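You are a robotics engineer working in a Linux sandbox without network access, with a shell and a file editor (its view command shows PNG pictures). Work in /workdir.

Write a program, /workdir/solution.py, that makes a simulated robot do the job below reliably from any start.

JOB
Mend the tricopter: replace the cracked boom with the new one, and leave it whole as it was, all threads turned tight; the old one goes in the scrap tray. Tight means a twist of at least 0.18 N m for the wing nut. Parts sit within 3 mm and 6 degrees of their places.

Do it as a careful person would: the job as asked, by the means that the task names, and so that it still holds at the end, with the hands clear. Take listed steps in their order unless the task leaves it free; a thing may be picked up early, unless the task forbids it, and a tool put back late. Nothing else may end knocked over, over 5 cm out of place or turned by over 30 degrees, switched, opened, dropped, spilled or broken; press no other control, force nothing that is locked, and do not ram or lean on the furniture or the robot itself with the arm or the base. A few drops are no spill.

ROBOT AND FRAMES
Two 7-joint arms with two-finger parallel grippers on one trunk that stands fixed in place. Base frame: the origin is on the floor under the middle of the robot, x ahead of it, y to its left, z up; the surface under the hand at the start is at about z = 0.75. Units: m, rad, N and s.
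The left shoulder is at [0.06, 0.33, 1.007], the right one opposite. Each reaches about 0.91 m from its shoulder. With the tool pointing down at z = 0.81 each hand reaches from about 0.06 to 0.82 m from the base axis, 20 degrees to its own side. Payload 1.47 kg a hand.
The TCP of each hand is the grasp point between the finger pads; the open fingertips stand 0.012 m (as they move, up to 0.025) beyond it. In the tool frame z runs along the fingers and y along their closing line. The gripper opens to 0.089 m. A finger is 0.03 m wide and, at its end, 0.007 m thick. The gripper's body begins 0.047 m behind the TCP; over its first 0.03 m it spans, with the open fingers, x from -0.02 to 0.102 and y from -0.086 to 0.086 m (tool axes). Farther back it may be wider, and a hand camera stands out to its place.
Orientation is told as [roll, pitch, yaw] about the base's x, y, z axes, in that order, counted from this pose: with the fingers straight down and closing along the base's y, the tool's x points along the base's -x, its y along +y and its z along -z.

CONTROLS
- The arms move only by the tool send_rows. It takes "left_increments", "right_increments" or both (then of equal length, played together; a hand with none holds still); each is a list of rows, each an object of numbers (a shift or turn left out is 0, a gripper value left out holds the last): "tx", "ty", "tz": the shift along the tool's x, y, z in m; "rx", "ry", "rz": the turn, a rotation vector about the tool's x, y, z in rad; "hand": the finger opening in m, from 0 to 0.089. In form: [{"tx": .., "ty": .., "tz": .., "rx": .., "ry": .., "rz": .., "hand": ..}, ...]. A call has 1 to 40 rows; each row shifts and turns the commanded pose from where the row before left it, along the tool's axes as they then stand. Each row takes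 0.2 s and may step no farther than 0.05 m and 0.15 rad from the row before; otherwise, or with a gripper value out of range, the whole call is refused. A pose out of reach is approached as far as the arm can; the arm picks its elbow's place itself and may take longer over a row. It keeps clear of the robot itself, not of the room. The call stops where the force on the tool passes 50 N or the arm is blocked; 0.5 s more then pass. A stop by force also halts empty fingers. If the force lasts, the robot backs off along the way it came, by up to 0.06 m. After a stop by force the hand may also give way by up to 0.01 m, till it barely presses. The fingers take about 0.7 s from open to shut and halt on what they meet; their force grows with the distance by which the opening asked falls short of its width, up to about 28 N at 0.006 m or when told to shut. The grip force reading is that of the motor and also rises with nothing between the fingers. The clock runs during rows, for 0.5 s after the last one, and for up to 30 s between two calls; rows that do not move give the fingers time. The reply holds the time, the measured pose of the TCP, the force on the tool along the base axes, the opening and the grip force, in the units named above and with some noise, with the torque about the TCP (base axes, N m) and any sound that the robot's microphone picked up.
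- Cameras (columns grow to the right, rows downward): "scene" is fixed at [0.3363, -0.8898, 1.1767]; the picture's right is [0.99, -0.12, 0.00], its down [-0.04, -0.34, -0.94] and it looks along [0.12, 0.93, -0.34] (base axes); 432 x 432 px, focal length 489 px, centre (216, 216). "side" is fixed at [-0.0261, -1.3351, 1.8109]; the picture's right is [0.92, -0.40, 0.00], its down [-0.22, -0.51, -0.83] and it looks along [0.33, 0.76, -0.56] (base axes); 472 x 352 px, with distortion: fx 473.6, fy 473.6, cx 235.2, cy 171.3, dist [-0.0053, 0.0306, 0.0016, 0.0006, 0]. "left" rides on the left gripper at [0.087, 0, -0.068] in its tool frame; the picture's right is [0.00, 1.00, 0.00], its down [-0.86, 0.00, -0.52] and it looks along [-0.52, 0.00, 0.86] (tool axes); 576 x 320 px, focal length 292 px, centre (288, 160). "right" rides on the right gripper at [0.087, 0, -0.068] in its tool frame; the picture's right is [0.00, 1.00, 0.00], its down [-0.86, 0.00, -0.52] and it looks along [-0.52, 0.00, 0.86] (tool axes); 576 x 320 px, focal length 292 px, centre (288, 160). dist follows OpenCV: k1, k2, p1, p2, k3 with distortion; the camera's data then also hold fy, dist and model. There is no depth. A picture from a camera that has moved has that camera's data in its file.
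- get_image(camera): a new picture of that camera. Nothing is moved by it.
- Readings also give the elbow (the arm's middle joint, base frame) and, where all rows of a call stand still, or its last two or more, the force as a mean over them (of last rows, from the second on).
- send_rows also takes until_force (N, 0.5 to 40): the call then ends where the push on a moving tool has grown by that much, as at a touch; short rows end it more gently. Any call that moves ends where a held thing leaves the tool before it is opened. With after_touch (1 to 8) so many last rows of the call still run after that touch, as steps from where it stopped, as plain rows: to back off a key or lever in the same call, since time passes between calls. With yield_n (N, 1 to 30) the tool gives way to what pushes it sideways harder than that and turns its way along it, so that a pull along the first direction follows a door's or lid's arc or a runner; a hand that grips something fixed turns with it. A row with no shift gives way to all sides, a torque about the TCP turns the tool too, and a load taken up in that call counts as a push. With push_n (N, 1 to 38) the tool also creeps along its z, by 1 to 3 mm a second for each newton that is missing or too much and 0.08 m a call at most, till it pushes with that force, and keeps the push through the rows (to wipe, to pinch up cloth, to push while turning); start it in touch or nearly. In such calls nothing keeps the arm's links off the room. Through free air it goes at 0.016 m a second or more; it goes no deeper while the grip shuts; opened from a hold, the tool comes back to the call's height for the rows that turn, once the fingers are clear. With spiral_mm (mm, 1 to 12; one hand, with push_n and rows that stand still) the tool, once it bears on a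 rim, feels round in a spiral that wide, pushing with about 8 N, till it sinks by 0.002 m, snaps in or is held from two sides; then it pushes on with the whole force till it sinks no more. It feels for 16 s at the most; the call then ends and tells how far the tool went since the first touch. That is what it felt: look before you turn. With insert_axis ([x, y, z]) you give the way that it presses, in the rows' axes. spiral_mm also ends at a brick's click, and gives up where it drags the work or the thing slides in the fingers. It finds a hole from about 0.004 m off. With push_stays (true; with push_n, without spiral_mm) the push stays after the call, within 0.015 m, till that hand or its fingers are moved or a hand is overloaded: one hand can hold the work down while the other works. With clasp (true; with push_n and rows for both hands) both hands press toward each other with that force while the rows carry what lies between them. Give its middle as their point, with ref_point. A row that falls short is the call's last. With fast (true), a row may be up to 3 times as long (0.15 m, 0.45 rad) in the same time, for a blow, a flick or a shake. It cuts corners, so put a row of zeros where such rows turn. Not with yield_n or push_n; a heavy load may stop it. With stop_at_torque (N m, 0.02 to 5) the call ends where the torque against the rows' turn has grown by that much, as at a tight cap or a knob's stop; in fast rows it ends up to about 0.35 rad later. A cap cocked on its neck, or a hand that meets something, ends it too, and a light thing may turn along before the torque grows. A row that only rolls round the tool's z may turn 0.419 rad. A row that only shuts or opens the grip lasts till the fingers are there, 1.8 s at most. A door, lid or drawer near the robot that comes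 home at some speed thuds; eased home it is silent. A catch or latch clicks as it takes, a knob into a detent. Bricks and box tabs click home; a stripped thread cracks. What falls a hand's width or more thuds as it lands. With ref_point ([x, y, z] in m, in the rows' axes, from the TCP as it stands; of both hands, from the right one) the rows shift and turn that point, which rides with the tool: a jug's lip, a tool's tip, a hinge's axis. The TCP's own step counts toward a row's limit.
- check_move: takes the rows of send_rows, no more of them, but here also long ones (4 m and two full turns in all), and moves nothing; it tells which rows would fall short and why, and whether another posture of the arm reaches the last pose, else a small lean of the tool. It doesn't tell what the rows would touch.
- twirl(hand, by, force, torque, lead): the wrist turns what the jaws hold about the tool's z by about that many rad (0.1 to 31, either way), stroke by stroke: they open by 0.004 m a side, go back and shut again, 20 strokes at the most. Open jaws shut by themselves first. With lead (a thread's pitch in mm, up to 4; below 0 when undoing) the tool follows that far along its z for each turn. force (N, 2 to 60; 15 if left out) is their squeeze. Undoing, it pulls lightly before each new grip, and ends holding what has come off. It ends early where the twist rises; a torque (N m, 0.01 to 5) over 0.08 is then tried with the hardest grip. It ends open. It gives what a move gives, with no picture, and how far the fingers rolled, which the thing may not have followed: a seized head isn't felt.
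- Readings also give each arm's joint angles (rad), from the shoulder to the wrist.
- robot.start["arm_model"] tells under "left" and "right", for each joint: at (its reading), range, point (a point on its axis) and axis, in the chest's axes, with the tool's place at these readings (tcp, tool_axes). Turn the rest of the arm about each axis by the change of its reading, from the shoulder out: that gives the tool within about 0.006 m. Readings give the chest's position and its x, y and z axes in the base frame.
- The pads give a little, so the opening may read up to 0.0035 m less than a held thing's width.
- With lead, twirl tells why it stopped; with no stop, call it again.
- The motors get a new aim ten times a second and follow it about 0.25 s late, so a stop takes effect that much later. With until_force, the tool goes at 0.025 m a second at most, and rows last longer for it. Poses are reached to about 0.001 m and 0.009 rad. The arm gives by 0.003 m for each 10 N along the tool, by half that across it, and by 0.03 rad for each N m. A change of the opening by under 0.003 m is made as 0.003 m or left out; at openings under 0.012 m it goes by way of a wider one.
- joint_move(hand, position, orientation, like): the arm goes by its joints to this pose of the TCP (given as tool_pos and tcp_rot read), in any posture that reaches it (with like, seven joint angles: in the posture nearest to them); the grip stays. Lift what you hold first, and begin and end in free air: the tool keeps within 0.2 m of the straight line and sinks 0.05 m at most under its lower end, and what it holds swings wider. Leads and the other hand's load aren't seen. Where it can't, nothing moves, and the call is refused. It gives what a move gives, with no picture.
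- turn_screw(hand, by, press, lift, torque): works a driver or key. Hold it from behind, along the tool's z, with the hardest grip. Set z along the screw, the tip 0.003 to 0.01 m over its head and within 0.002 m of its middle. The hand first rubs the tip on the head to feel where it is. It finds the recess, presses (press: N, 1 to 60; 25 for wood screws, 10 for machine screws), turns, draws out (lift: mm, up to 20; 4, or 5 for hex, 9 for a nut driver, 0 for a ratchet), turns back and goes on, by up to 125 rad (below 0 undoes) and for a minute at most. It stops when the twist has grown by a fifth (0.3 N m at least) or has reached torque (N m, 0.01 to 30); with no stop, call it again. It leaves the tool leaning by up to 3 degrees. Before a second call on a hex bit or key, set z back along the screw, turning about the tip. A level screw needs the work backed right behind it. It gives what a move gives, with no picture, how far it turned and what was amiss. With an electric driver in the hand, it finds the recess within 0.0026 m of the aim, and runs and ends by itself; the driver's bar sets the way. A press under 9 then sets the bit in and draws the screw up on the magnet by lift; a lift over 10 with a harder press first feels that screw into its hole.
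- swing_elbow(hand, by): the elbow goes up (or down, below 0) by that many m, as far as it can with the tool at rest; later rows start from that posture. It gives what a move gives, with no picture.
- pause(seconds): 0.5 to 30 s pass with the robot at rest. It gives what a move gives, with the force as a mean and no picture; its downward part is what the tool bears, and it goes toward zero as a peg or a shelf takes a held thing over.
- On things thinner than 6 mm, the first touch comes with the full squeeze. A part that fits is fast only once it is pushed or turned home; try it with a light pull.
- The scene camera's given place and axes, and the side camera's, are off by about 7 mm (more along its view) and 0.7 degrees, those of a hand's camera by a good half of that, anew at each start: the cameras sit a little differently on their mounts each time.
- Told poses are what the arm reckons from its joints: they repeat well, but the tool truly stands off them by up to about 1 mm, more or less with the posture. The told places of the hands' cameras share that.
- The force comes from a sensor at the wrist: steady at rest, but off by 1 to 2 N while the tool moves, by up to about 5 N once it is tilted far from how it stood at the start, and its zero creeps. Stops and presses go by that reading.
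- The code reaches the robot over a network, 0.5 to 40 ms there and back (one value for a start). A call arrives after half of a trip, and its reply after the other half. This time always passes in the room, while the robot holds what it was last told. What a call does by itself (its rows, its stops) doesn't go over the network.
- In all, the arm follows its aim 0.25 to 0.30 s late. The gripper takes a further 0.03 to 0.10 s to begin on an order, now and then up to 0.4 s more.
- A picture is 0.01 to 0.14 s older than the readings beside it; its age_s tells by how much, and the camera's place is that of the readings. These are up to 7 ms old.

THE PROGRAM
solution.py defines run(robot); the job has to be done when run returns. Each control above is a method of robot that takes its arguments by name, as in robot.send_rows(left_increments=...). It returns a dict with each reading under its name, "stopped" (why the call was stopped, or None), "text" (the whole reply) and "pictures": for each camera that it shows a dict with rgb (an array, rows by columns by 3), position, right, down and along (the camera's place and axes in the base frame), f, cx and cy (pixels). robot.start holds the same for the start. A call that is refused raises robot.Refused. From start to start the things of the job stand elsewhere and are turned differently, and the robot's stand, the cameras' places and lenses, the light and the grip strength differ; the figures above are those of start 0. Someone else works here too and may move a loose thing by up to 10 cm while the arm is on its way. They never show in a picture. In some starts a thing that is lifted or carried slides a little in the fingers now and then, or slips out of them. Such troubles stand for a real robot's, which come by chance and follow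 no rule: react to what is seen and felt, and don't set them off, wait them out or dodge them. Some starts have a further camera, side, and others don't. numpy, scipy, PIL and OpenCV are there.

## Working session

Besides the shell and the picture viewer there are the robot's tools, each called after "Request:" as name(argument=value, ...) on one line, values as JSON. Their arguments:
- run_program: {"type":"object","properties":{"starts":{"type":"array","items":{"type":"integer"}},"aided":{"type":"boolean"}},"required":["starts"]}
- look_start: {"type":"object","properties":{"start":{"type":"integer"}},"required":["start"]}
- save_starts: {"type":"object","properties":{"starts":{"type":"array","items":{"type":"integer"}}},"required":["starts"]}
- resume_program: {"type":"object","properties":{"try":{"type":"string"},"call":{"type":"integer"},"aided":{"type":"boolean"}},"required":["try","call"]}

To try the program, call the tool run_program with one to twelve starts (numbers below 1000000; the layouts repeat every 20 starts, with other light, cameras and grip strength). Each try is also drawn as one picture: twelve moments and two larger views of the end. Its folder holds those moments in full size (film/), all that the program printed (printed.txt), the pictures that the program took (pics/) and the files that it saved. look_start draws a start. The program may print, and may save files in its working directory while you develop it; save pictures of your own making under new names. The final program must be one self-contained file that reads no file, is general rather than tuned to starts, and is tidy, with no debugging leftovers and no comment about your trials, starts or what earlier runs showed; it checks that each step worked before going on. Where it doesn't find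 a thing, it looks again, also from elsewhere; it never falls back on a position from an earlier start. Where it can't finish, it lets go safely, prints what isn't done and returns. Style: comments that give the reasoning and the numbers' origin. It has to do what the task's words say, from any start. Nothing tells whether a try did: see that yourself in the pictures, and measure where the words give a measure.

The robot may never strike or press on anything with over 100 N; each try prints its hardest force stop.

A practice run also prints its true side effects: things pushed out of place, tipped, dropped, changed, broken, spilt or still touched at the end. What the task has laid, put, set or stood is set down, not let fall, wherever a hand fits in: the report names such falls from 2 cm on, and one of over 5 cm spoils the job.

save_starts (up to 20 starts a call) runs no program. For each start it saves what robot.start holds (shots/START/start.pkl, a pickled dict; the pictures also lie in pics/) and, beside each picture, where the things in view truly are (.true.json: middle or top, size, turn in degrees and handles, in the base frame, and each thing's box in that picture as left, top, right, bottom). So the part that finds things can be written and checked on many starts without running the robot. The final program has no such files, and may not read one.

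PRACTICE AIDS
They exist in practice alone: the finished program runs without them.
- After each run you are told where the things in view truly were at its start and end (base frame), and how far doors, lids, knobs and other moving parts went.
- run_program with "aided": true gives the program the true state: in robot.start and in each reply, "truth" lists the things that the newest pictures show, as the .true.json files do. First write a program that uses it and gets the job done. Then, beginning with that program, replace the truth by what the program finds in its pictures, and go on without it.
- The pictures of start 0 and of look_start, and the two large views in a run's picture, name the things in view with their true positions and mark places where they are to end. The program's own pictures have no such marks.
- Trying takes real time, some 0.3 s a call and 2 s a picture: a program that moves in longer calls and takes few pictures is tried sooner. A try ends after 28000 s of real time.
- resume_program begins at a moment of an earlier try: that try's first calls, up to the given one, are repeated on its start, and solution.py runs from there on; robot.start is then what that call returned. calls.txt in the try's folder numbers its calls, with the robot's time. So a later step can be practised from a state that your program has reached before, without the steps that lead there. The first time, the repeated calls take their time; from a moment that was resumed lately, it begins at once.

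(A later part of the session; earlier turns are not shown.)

View /workdir/v/all_right.png

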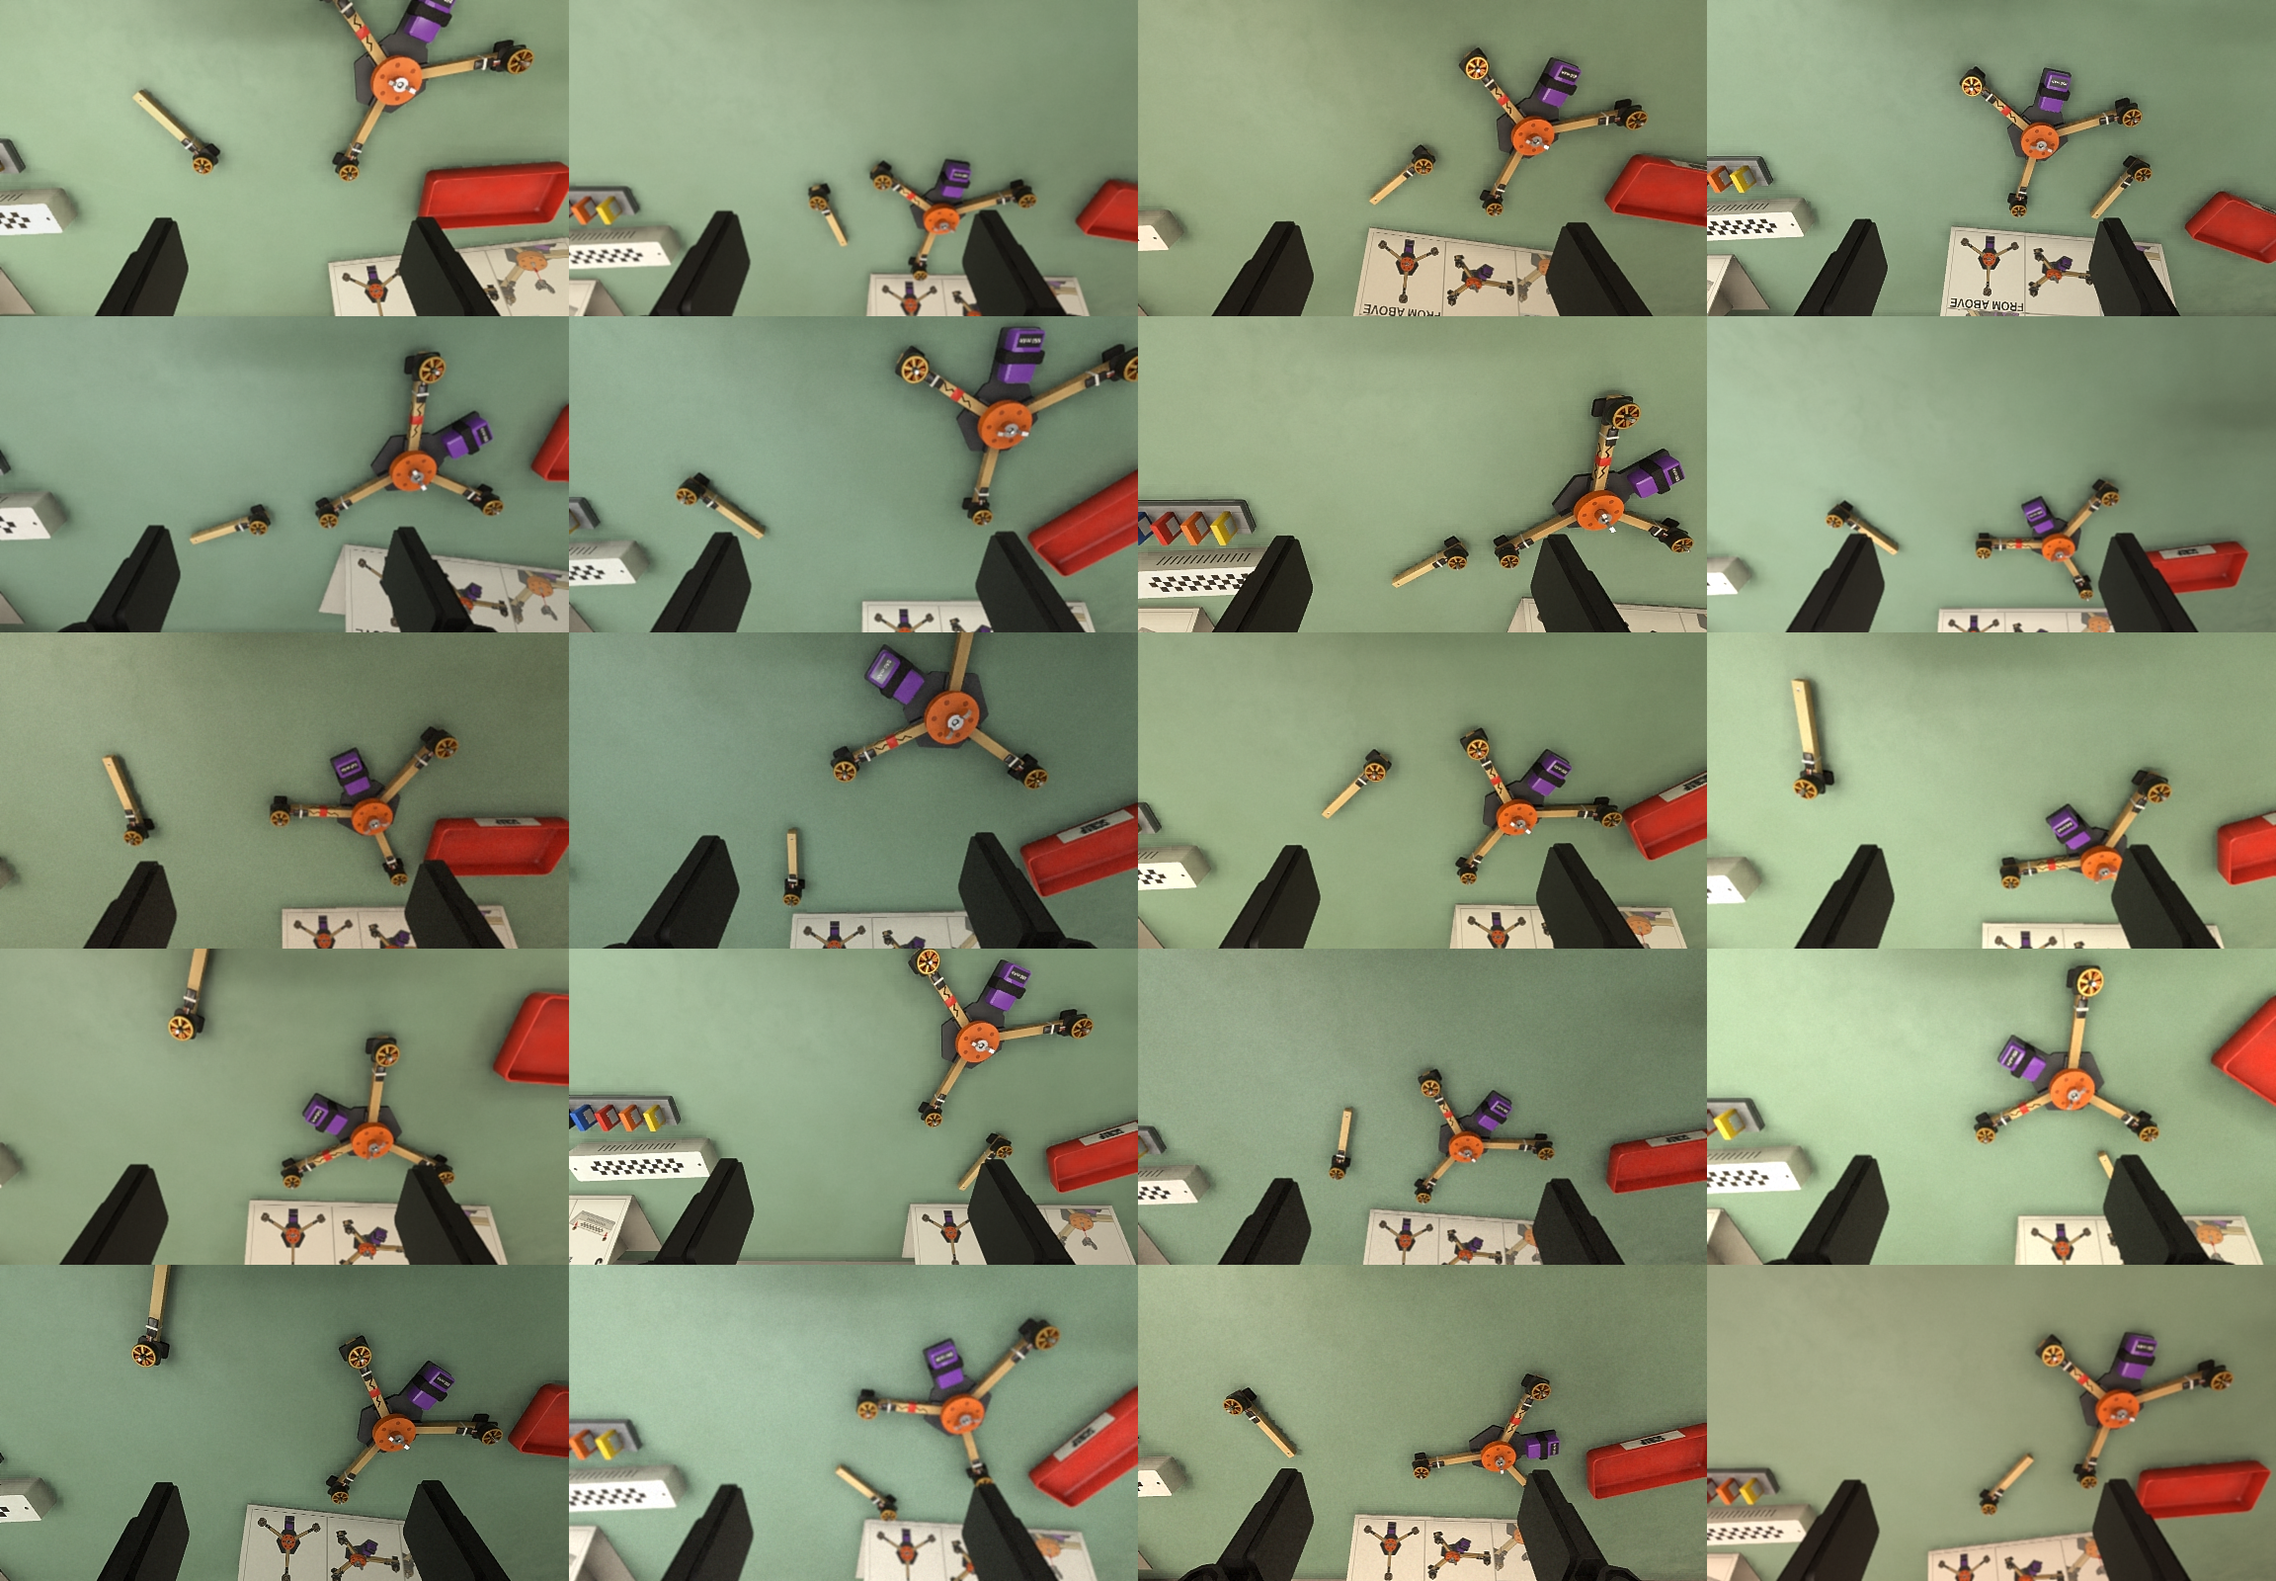

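```bash
cd /workdir; cat > lib0.py <<'E'
import numpy as np, math, pickle
from scipy.spatial.transform import Rotation as Rot
R0=np.diag([-1.,1.,-1.])
def rot_of(rpy): return Rot.from_euler('xyz',rpy).as_matrix()@R0
def down(yaw): return rot_of([0,0,yaw])
def rpy_of(R): return Rot.from_matrix(R@R0).as_euler('xyz')
class Arm:
    def __init__(s,robot,side):
        s.r=robot; s.side=side; s.take(robot.start)
    def take(s,o):
        s.o=o; s.p=np.array(o[s.side+'_tool_pos']); s.R=rot_of(o[s.side+'_tcp_rot'])
        s.F=np.array(o[s.side+'_wrist_force']); s.T=np.array(o[s.side+'_wrist_torque']); s.gap=o[s.side+'_finger_gap']
        return o
    def rows(s,p,R=None,step=0.04,astep=0.14,hand=None,p0=None,Ra=None):
        p0=s.p if p0 is None else p0; Ra=s.R if Ra is None else Ra
        R=Ra if R is None else R
        d=np.array(p)-p0; rv=Rot.from_matrix(Ra.T@R).as_rotvec()
        n=max(1,int(math.ceil(max(np.linalg.norm(d)/step,np.linalg.norm(rv)/astep))))
        out=[];Rc=Ra.copy(); dR=Rot.from_rotvec(rv/n).as_matrix()
        for i in range(n):
            t=Rc.T@d/n
            row=dict(tx=float(t[0]),ty=float(t[1]),tz=float(t[2]),rx=float(rv[0]/n),ry=float(rv[1]/n),rz=float(rv[2]/n))
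            if hand is not None: row['hand']=float(hand)
            out.append(row); Rc=Rc@dR
        return out
    def send(s,rows,**k):
        o=s.take(s.r.send_rows(**{s.side+'_increments':rows},**k))
        return o
    def go(s,p,R=None,step=0.04,astep=0.14,hand=None,**k):
        rows=s.rows(p,R,step,astep,hand)
        for i in range(0,len(rows),40):
            o=s.send(rows[i:i+40],**k)
            if o['stopped']: break
        s.log('go')
        return o
    def grip(s,w,n=1):
        o=s.send([dict(hand=float(w))]*n); s.log('grip'); return o
    def log(s,tag):
        print(f"{tag} {s.side} t={s.o['time']} p={np.round(s.p,4)} rpy={np.round(rpy_of(s.R),3)} F={s.F} T={s.T} gap={s.gap} gf={s.o[s.side+'_gripper_force']} stop={s.o['stopped']}")
    def look_at(s,target,yaw,dist,elev):
        """camera looks at target from azimuth yaw (direction of view), elev rad below horizontal"""
        R=rot_of([0,elev-math.atan2(0.8559,0.5172),yaw])
        along=R@np.array([-0.5172,0,0.8559])
        c=np.array(target)-dist*along
        return c-R@np.array([0.087,0,-0.068]),R
def thing(o,name):
    return [t for t in o['truth'] if t['name']==name] if isinstance(o['truth'],list) else o['truth']
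E
cat > e1.py <<'E'
def run(robot):
    print(robot.start['truth'])
    R=Arm(robot,'right'); L=Arm(robot,'left')
    def pic(c):
        o=robot.get_image(camera=c); return o
    p,Rm=L.look_at([0.85,0.128,0.89],math.radians(9),0.33,0.6)
    o=L.go(p,Rm); print(o.keys(), o['pictures'].keys()); print(o['text'])
    o=pic('left'); print(o.keys(),o['text'])
    for dy in (0.11,0,-0.11):
      for dz,dx in ((0.05,0.035),(-0.05,-0.035)):
        p,Rm=L.look_at([0.83+dx-dy*0.15,0.128+dy,0.90+dz],math.radians(9),0.2,0.6)
        L.go(p,Rm); pic('left')
    L.go([0.4,0.3,1.05],down(0))
    hub=np.array([0.44,-0.042,0.775])
    for yaw,dist,el in ((0,0.2,1.03),(0,0.16,1.3),(0.7,0.17,1.03),(-0.7,0.17,1.03),(1.5,0.17,0.7),(2.2,0.18,0.6),(0.7,0.19,0.6)):
        p,Rm=R.look_at(hub,yaw,dist,el)
        print(p)
        R.go(R.p+[0,0,0.03]); R.go(p+[0,0,0.03],Rm);R.go(p,Rm); pic('right')
    R.go(R.p+[0,0,0.05])
    b=np.array([0.51,-0.319,0.77])
    for yaw,dist,el in ((0.66+1.57,0.17,1.03),(0.66+1.57,0.19,0.55),(0.66,0.19,0.7),(0.66-1.57,0.19,0.55)):
        p,Rm=R.look_at(b,yaw,dist,el)
        print(p)
        R.go(R.p+[0,0,0.05]); R.go(p+[0,0,0.05],Rm);R.go(p,Rm); pic('right')
E
cat lib0.py e1.py > solution.py
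```

```text
(no output)
```

Request:
run_program(starts=[0], aided=true)

```text
start 0: the program ran to its end; ended at 58 s after 60 calls; force stops 0; side effects: none; picture: runs/002_start0/film.png
truly, at the start (base frame, m): tricopter hub middle [0.412, -0.032, 0.769], turned -110.0 degrees; boom middle [0.51, -0.319, 0.774], turned 38.0 degrees; boom middle [0.515, -0.068, 0.774], turned -20.0 degrees; boom middle [0.425, 0.036, 0.774], turned 100.0 degrees; clamp disc middle [0.44, -0.042, 0.774], turned -110.0 degrees; wing nut middle [0.44, -0.042, 0.791], turned -110.0 degrees; cracked boom middle [0.379, -0.093, 0.774], turned -140.0 degrees; tri scrap top [0.623, 0.141, 0.754], turned 94.0 degrees; scrap tray middle [0.623, 0.141, 0.765], turned 94.0 degrees; leaflet middle [0.85, 0.128, 0.883], turned -81.0 degrees
truly, at the end (base frame, m): tricopter hub middle [0.412, -0.032, 0.769], turned -110.0 degrees; boom middle [0.51, -0.319, 0.774], turned 38.0 degrees; boom middle [0.515, -0.068, 0.774], turned -20.0 degrees; boom middle [0.425, 0.036, 0.774], turned 100.0 degrees; clamp disc middle [0.44, -0.042, 0.774], turned -110.0 degrees; wing nut middle [0.44, -0.042, 0.791], turned -110.0 degrees; cracked boom middle [0.379, -0.093, 0.774], turned -140.0 degrees; tri scrap top [0.623, 0.141, 0.754], turned 94.0 degrees; receiver card middle [0.552, -0.585, 0.775], turned 180.0 degrees; receiver card middle [0.552, -0.623, 0.775], turned 180.0 degrees; receiver card middle [0.552, -0.661, 0.775], turned 180.0 degrees; scrap tray middle [0.623, 0.141, 0.765], turned 94.0 degrees; card holder middle [0.552, -0.665, 0.757], turned -90.0 degrees; timer cover middle [0.649, -0.645, 0.769], turned -87.0 degrees
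1.342] F=[-0.5 -0.5 -0.1] T=[ 0.06 -0.06 -0.01] gap=0.0888 gf=0.1 stop=None
[ 0.4021692  -0.07386444  0.85644685]
go right t=40.2 p=[ 0.4389 -0.0666  0.9372] rpy=[ 0.026 -0.314  1.342] F=[-0.7 -0.3 -0.1] T=[ 0.03 -0.11 -0.03] gap=0.0888 gf=0.1 stop=None
go right t=41.8 p=[ 0.4024 -0.0731  0.8859] rpy=[ 0.005 -0.426  0.695] F=[-0.4  0.   0.2] T=[-0.02 -0.05 -0.02] gap=0.0888 gf=0.0 stop=None
go right t=42.5 p=[ 0.4017 -0.0745  0.856 ] rpy=[-0.005 -0.428  0.709] F=[-0.9 -0.3  0.1] T=[ 0.   -0.11 -0.01] gap=0.0888 gf=0.1 stop=None
go right t=43.4 p=[ 0.4017 -0.0739  0.9063] rpy=[-0.003 -0.429  0.709] F=[-0.6 -0.1  0.3] T=[ 0.   -0.08 -0.03] gap=0.0888 gf=0.2 stop=None
[ 0.51043485 -0.31956122  0.84750526]
go right t=44.5 p=[ 0.4025 -0.0742  0.9562] rpy=[-0.003 -0.429  0.709] F=[-0.9 -0.4 -0.1] T=[ 0.05 -0.14 -0.02] gap=0.0888 gf=0.1 stop=None
go right t=46.2 p=[ 0.4399 -0.161   0.9353] rpy=[-0.08  -0.283  1.255] F=[-0.6 -0.2  0.2] T=[ 0.01 -0.08 -0.02] gap=0.0888 gf=0.0 stop=None
go right t=46.9 p=[ 0.4397 -0.1607  0.9348] rpy=[-0.077 -0.279  1.26 ] F=[-0.7  0.  -0.2] T=[ 0.   -0.1  -0.01] gap=0.0888 gf=0.0 stop=None
[ 0.54275036 -0.36126782  0.84887298]
go right t=47.9 p=[ 0.4388 -0.1608  0.9847] rpy=[-0.08  -0.276  1.258] F=[-0.2 -0.4 -0.1] T=[ 0.05 -0.03  0.01] gap=0.0888 gf=0.1 stop=None
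go right t=48.7 p=[ 0.4427 -0.1671  0.9823] rpy=[-0.073 -0.281  1.293] F=[-0.7 -0.3  0.1] T=[ 0.03 -0.09 -0.01] gap=0.0888 gf=0.0 stop=None
go right t=49.5 p=[ 0.4427 -0.1671  0.9822] rpy=[-0.073 -0.279  1.293] F=[-0.4 -0.3 -0.2] T=[ 0.04 -0.05 -0.01] gap=0.0888 gf=0.0 stop=None
[ 0.47754395 -0.3441893   0.85597794]
go right t=50.5 p=[ 0.4426 -0.1678  1.033 ] rpy=[-0.073 -0.279  1.291] F=[-0.3 -0.3  0.2] T=[ 0.03 -0.04  0.  ] gap=0.0888 gf=0.0 stop=None
go right t=52.3 p=[ 0.4768 -0.343   0.9044] rpy=[ 0.003 -0.328  0.662] F=[-0.5  0.2  0. ] T=[-0.02 -0.08 -0.02] gap=0.0888 gf=0.0 stop=None
go right t=53.2 p=[ 0.4783 -0.3447  0.8565] rpy=[ 0.    -0.33   0.658] F=[-0.6 -0.1  0. ] T=[ 0.01 -0.09 -0.02] gap=0.0888 gf=0.1 stop=None
[ 0.47718236 -0.2767844   0.84887298]
go right t=54.1 p=[ 0.4773 -0.3446  0.9064] rpy=[ 0.002 -0.332  0.658] F=[-0.3  0.1  0.1] T=[-0.02 -0.03 -0.01] gap=0.0888 gf=0.1 stop=None
go right t=57.1 p=[ 0.4781 -0.2768  0.899 ] rpy=[-0.002 -0.48  -0.92 ] F=[0.6 0.6 0.2] T=[-0.07  0.08 -0.05] gap=0.0888 gf=0.0 stop=None
go right t=58.0 p=[ 0.4768 -0.2768  0.8486] rpy=[-0.002 -0.48  -0.908] F=[0.5 1.3 0.4] T=[-0.14  0.08 -0.07] gap=0.0888 gf=0.0 stop=None
```

```bash
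cd /workdir; ls runs/002_start0 runs/002_start0/pics | head -100; cut -c1-260 runs/002_start0/printed.txt | head -70; head -20 runs/002_start0/calls.txt | cut -c1-200
```

```text
runs/002_start0:
calls.txt
film
film.png
pics
printed.txt
solution.py

runs/002_start0/pics:
000_left.json
000_left.png
000_right.json
000_right.png
000_scene.json
000_scene.png
000_side.json
000_side.png
002_left.json
002_left.png
004_left.json
004_left.png
007_left.json
007_left.png
009_left.json
009_left.png
011_left.json
011_left.png
013_left.json
013_left.png
016_left.json
016_left.png
022_right.json
022_right.png
026_right.json
026_right.png
031_right.json
031_right.png
036_right.json
036_right.png
041_right.json
041_right.png
045_right.json
045_right.png
050_right.json
050_right.png
056_right.json
056_right.png
060_right.json
060_right.png
065_right.json
065_right.png
070_right.json
070_right.png
[{'name': 'tricopter hub', 'centre': [0.412, -0.032, 0.769], 'size': [0.1, 0.145, 0.038], 'yaw': -110.0, 'tilt': 0, 'foot_top_z': [0.75, 0.788]}, {'name': 'boom', 'centre': [0.51, -0.319, 0.774], 'size': [0.135, 0.034, 0.048], 'yaw': 38.0, 'tilt': 0, 'foot_top
go left t=2.1 p=[0.6869 0.1025 1.0501] rpy=[ 0.    -0.422  0.16 ] F=[-0.3  0.4  0. ] T=[-0.05 -0.02 -0.04] gap=0.0888 gf=0.1 stop=None
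dict_keys(['stopped', 'text', 'time', 'left_tool_pos', 'left_tcp_rot', 'left_wrist_force', 'left_wrist_torque', 'left_finger_gap', 'left_gripper_force', 'left_joint angles', 'left_elbow', 'right_tool_pos', 'right_tcp_rot', 'right_wrist_force', 'right_wrist_tor
time: 2.1
left_tool_pos: [0.6869, 0.1025, 1.0501]
left_tcp_rot: [0.0, -0.422, 0.16]
left_wrist_force: [-0.3, 0.4, 0.0]
left_wrist_torque: [-0.05, -0.02, -0.04]
left_finger_gap: 0.0888
left_gripper_force: 0.1
left_joint angles: [1.11, 0.553, -0.951, 1.431, 0.302, 0.988, -2.775]
left_elbow: [0.1781, 0.188, 1.2397]
right_tool_pos: [0.4303, -0.1708, 1.0448]
right_tcp_rot: [0.0, 0.0, 0.0]
right_wrist_force: [0.0, 0.1, 0.1]
right_wrist_torque: [-0.02, 0.02, 0.0]
right_finger_gap: 0.0888
right_gripper_force: 0.1
right_joint angles: [1.438, -0.429, -0.855, 2.073, -0.326, 1.37, -2.445]
right_elbow: [0.0871, -0.4249, 1.288]
left joints allow a turn about the tool's z of: [0.349, -6.109]
chest position: [0.0001, 0.0001, 1.0072]
chest axes: [[1.0, -0.0001, 0.0], [0.0001, 1.0, 0.0], [0.0, 0.0, 1.0]]
dict_keys(['stopped', 'text', 'taken', 'truth', 'pictures']) taken
go left t=4.4 p=[0.7918 0.2273 1.0384] rpy=[-0.002 -0.431  0.157] F=[-0.1  0.3  0.2] T=[-0.04  0.02 -0.03] gap=0.0888 gf=0.1 stop=None
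go left t=6.5 p=[0.7222 0.2305 0.9364] rpy=[-0.002 -0.431  0.157] F=[-0.2  0.1  0.1] T=[-0.01 -0.01 -0.04] gap=0.0888 gf=0.1 stop=None
go left t=8.1 p=[0.8035 0.1252 1.0319] rpy=[ 0.004 -0.426  0.157] F=[-0.7  0.4  0.2] T=[-0.05 -0.07 -0.06] gap=0.0888 gf=0.1 stop=None
go left t=9.5 p=[0.7381 0.1194 0.9373] rpy=[-0.002 -0.43   0.157] F=[ 0.1  1.  -0.2] T=[-0.11  0.03 -0.07] gap=0.0888 gf=0.0 stop=None
go left t=11.0 p=[0.788  0.0534 0.9947] rpy=[ 0.002 -0.422  0.15 ] F=[-0.1  0.4  0. ] T=[-0.04 -0.01 -0.04] gap=0.0888 gf=0.0 stop=None
go left t=12.3 p=[0.7546 0.0081 0.938 ] rpy=[-0.002 -0.43   0.157] F=[-0.3  0.4 -0.2] T=[-0.06 -0.04 -0.05] gap=0.0888 gf=0.1 stop=None
go left t=15.4 p=[0.3984 0.2985 1.0499] rpy=[-0.002 -0.002  0.005] F=[ 0.2 -0.1  0. ] T=[ 0.01  0.04 -0.01] gap=0.0888 gf=0.3 stop=None
[ 0.42384499 -0.042       0.87822501]
go right t=16.1 p=[ 0.4301 -0.1709  1.0745] rpy=[ 0.    -0.002  0.   ] F=[0.  0.1 0.1] T=[-0.02  0.   -0.01] gap=0.0888 gf=0.1 stop=None
go right t=18.6 p=[ 0.4234 -0.0416  0.9093] rpy=[0.    0.005 0.002] F=[0.1 0.  0.2] T=[-0.02  0.03  0.01] gap=0.0888 gf=0.0 stop=None
go right t=20.1 p=[ 0.4249 -0.0415  0.8777] rpy=[0.    0.003 0.002] F=[0.4 0.2 0.4] T=[-0.03  0.05  0.01] gap=0.0888 gf=0.0 stop=None
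[ 0.46266391 -0.042       0.84025081]
go right t=20.9 p=[ 0.4237 -0.0413  0.9075] rpy=[0.    0.003 0.002] F=[-0.3  0.1  0. ] T=[-0.01 -0.04  0.01] gap=0.0888 gf=0.2 stop=None
go right t=21.9 p=[ 0.4635 -0.0429  0.87  ] rpy=[-0.007  0.272 -0.005] F=[ 0.4 -0.6  0. ] T=[ 0.06  0.06 -0.02] gap=0.0888 gf=0.0 stop=None
go right t=22.7 p=[ 0.463  -0.0422  0.8408] rpy=[ 0.003  0.271 -0.004] F=[ 0.5 -0.4 -0.1] T=[ 0.05  0.08 -0.02] gap=0.0888 gf=0.1 stop=None
[ 0.43945698 -0.04245738  0.85250526]
go right t=23.6 p=[ 0.4627 -0.0417  0.8703] rpy=[ 0.003  0.269 -0.004] F=[ 0.1 -0.9 -0.2] T=[ 0.11  0.03 -0.04] gap=0.0888 gf=0.0 stop=None
go right t=25.4 p=[ 0.4388 -0.043   0.8831] rpy=[0.002 0.003 0.703] F=[-0.1 -0.1 -0.2] T=[0.02 0.   0.01] gap=0.0888 gf=0.0 stop=None
go right t=26.9 p=[ 0.4402 -0.0431  0.8523] rpy=[0.005 0.005 0.702] F=[-0.1  0.1  0. ] T=[-0.03  0.    0.01] gap=0.0888 gf=0.1 stop=None
[ 0.43945698 -0.04154262  0.85250526]
go right t=27.8 p=[ 0.4397 -0.0425  0.8825] rpy=[0.005 0.005 0.702] F=[ 0.1  0.  -0.1] T=[-0.02  0.01  0.  ] gap=0.0888 gf=0.1 stop=None
go right t=30.5 p=[ 0.4397 -0.0413  0.8825] rpy=[ 0.003  0.    -0.703] F=[0.1 0.1 0.4] T=[-0.03  0.02  0.  ] gap=0.0888 gf=0.0 stop=None
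go right t=31.2 p=[ 0.4391 -0.0414  0.8517] rpy=[-0.004  0.002 -0.7  ] F=[-0.2 -0.1 -0.2] T=[ 0.02 -0.01  0.01] gap=0.0888 gf=0.0 stop=None
[ 0.43817592 -0.06772211  0.84809319]
go right t=32.0 p=[ 0.4398 -0.0418  0.8823] rpy=[-0.003  0.002 -0.702] F=[-0.1 -0.4  0. ] T=[0.04 0.   0.  ] gap=0.0888 gf=0.1 stop=None
go right t=36.5 p=[ 0.4385 -0.0656  0.8782] rpy=[ 0.028 -0.316  1.326] F=[-0.3 -0.8  0. ] T=[ 0.09 -0.04 -0.02] gap=0.0888 gf=0.1 stop=None
go right t=37.3 p=[ 0.4386 -0.0659  0.8769] rpy=[ 0.028 -0.316  1.325] F=[-0.7 -0.2 -0.1] T=[ 0.01 -0.1  -0.02] gap=0.0888 gf=0.1 stop=None
[ 0.46425132 -0.07531702  0.85080025]
go right t=38.0 p=[ 0.4382 -0.0661  0.9067] rpy=[ 0.026 -0.314  1.325] F=[-0.3 -0.9 -0.2] T=[ 0.12 -0.03  0.  ] gap=0.0888 gf=0.1 stop=None
go right t=38.8 p=[ 0.4393 -0.0664  0.9061] rpy=[ 0.028 -0.316  1.342] F=[ 0.  -0.4 -0.5] T=[ 0.06 -0.02  0.01] gap=0.0888 gf=0.1 stop=None
go right t=39.5 p=[ 0.4395 -0.0665  0.906 ] rpy=[ 0.026 -0.314  1.342] F=[-0.5 -0.5 -0.1] T=[ 0.06 -0.06 -0.01] gap=0.0888 gf=0.1 stop=None
[ 0.4021692  -0.07386444  0.85644685]
go right t=40.2 p=[ 0.4389 -0.0666  0.9372] rpy=[ 0.026 -0.314  1.342] F=[-0.7 -0.3 -0.1] T=[ 0.03 -0.11 -0.03] gap=0.0888 gf=0.1 stop=None
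go right t=41.8 p=[ 0.4024 -0.0731  0.8859] rpy=[ 0.005 -0.426  0.695] F=[-0.4  0.   0.2] T=[-0.02 -0.05 -0.02] gap=0.0888 gf=0.0 stop=None
go right t=42.5 p=[ 0.4017 -0.0745  0.856 ] rpy=[-0.005 -0.428  0.709] F=[-0.9 -0.3  0.1] T=[ 0.   -0.11 -0.01] gap=0.0888 gf=0.1 stop=None
go right t=43.4 p=[ 0.4017 -0.0739  0.9063] rpy=[-0.003 -0.429  0.709] F=[-0.6 -0.1  0.3] T=[ 0.   -0.08 -0.03] gap=0.0888 gf=0.2 stop=None
[ 0.51043485 -0.31956122  0.84750526]
go right t=44.5 p=[ 0.4025 -0.0742  0.9562] rpy=[-0.003 -0.429  0.709] F=[-0.9 -0.4 -0.1] T=[ 0.05 -0.14 -0.02] gap=0.0888 gf=0.1 stop=None
go right t=46.2 p=[ 0.4399 -0.161   0.9353] rpy=[-0.08  -0.283  1.255] F=[-0.6 -0.2  0.2] T=[ 0.01 -0.08 -0.02] gap=0.0888 gf=0.0 stop=None
go right t=46.9 p=[ 0.4397 -0.1607  0.9348] rpy=[-0.077 -0.279  1.26 ] F=[-0.7  0.  -0.2] T=[ 0.   -0.1  -0.01] gap=0.0888 gf=0.0 stop=None
[ 0.54275036 -0.36126782  0.84887298]
go right t=47.9 p=[ 0.4388 -0.1608  0.9847] rpy=[-0.08  -0.276  1.258] F=[-0.2 -0.4 -0.1] T=[ 0.05 -0.03  0.01] gap=0.0888 gf=0.1 stop=None
go right t=48.7 p=[ 0.4427 -0.1671  0.9823] rpy=[-0.073 -0.281  1.293] F=[-0.7 -0.3  0.1] T=[ 0.03 -0.09 -0.01] gap=0.0888 gf=0.0 stop=None
go right t=49.5 p=[ 0.4427 -0.1671  0.9822] rpy=[-0.073 -0.279  1.293] F=[-0.4 -0.3 -0.2] T=[ 0.04 -0.05 -0.01] gap=0.0888 gf=0.0 stop=None
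[ 0.47754395 -0.3441893   0.85597794]
go right t=50.5 p=[ 0.4426 -0.1678  1.033 ] rpy=[-0.073 -0.279  1.291] F=[-0.3 -0.3  0.2] T=[ 0.03 -0.04  0.  ] gap=0.0888 gf=0.0 stop=None
1 2.1 s send_rows
2 2.1 s get_image
3 4.4 s send_rows
4 4.4 s get_image
5 6.5 s send_rows
6 6.5 s get_image
7 8.1 s send_rows
8 8.2 s get_image
9 9.5 s send_rows
10 9.5 s get_image
11 11.0 s send_rows
12 11.0 s get_image
13 12.3 s send_rows
14 12.3 s get_image
15 15.4 s send_rows
16 16.1 s send_rows
17 18.6 s send_rows
18 20.1 s send_rows
19 20.1 s get_image
20 20.9 s send_rows
```

```bash
cd /workdir; cat > mont.py <<'E'
import sys
from PIL import Image, ImageDraw
import os
# usage: mont.py out ncols scale [rot] files...
out=sys.argv[1]; nc=int(sys.argv[2]); sc=float(sys.argv[3]); fs=sys.argv[4:]
rot=False
if fs[0]=='rot': rot=True; fs=fs[1:]
ims=[Image.open(f).convert('RGB') for f in fs]
if rot: ims=[i.rotate(180) for i in ims]
ims=[i.resize((int(i.width*sc),int(i.height*sc)),Image.LANCZOS) for i in ims]
w=max(i.width for i in ims); h=max(i.height for i in ims)
im=Image.new('RGB',(w*nc,h*((len(ims)+nc-1)//nc)))
for k,i in enumerate(ims):
    ImageDraw.Draw(i).text((3,3),os.path.basename(fs[k]),fill=(255,255,0))
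    im.paste(i,((k%nc)*w,(k//nc)*h))
im.save(out)
E
P=runs/002_start0/pics; python3 mont.py v/a.png 2 1.6 rot $P/002_left.png $P/004_left.png $P/007_left.png $P/009_left.png $P/011_left.png $P/016_left.png;  python3 mont.py v/b.png 2 1.8 $P/022_right.png $P/026_right.png $P/031_right.png $P/036_right.png $P/041_right.png $P/050_right.png; python3 mont.py v/c.png 2 1.8 rot $P/065_right.png $P/070_right.png
```

```text
(no output)
```

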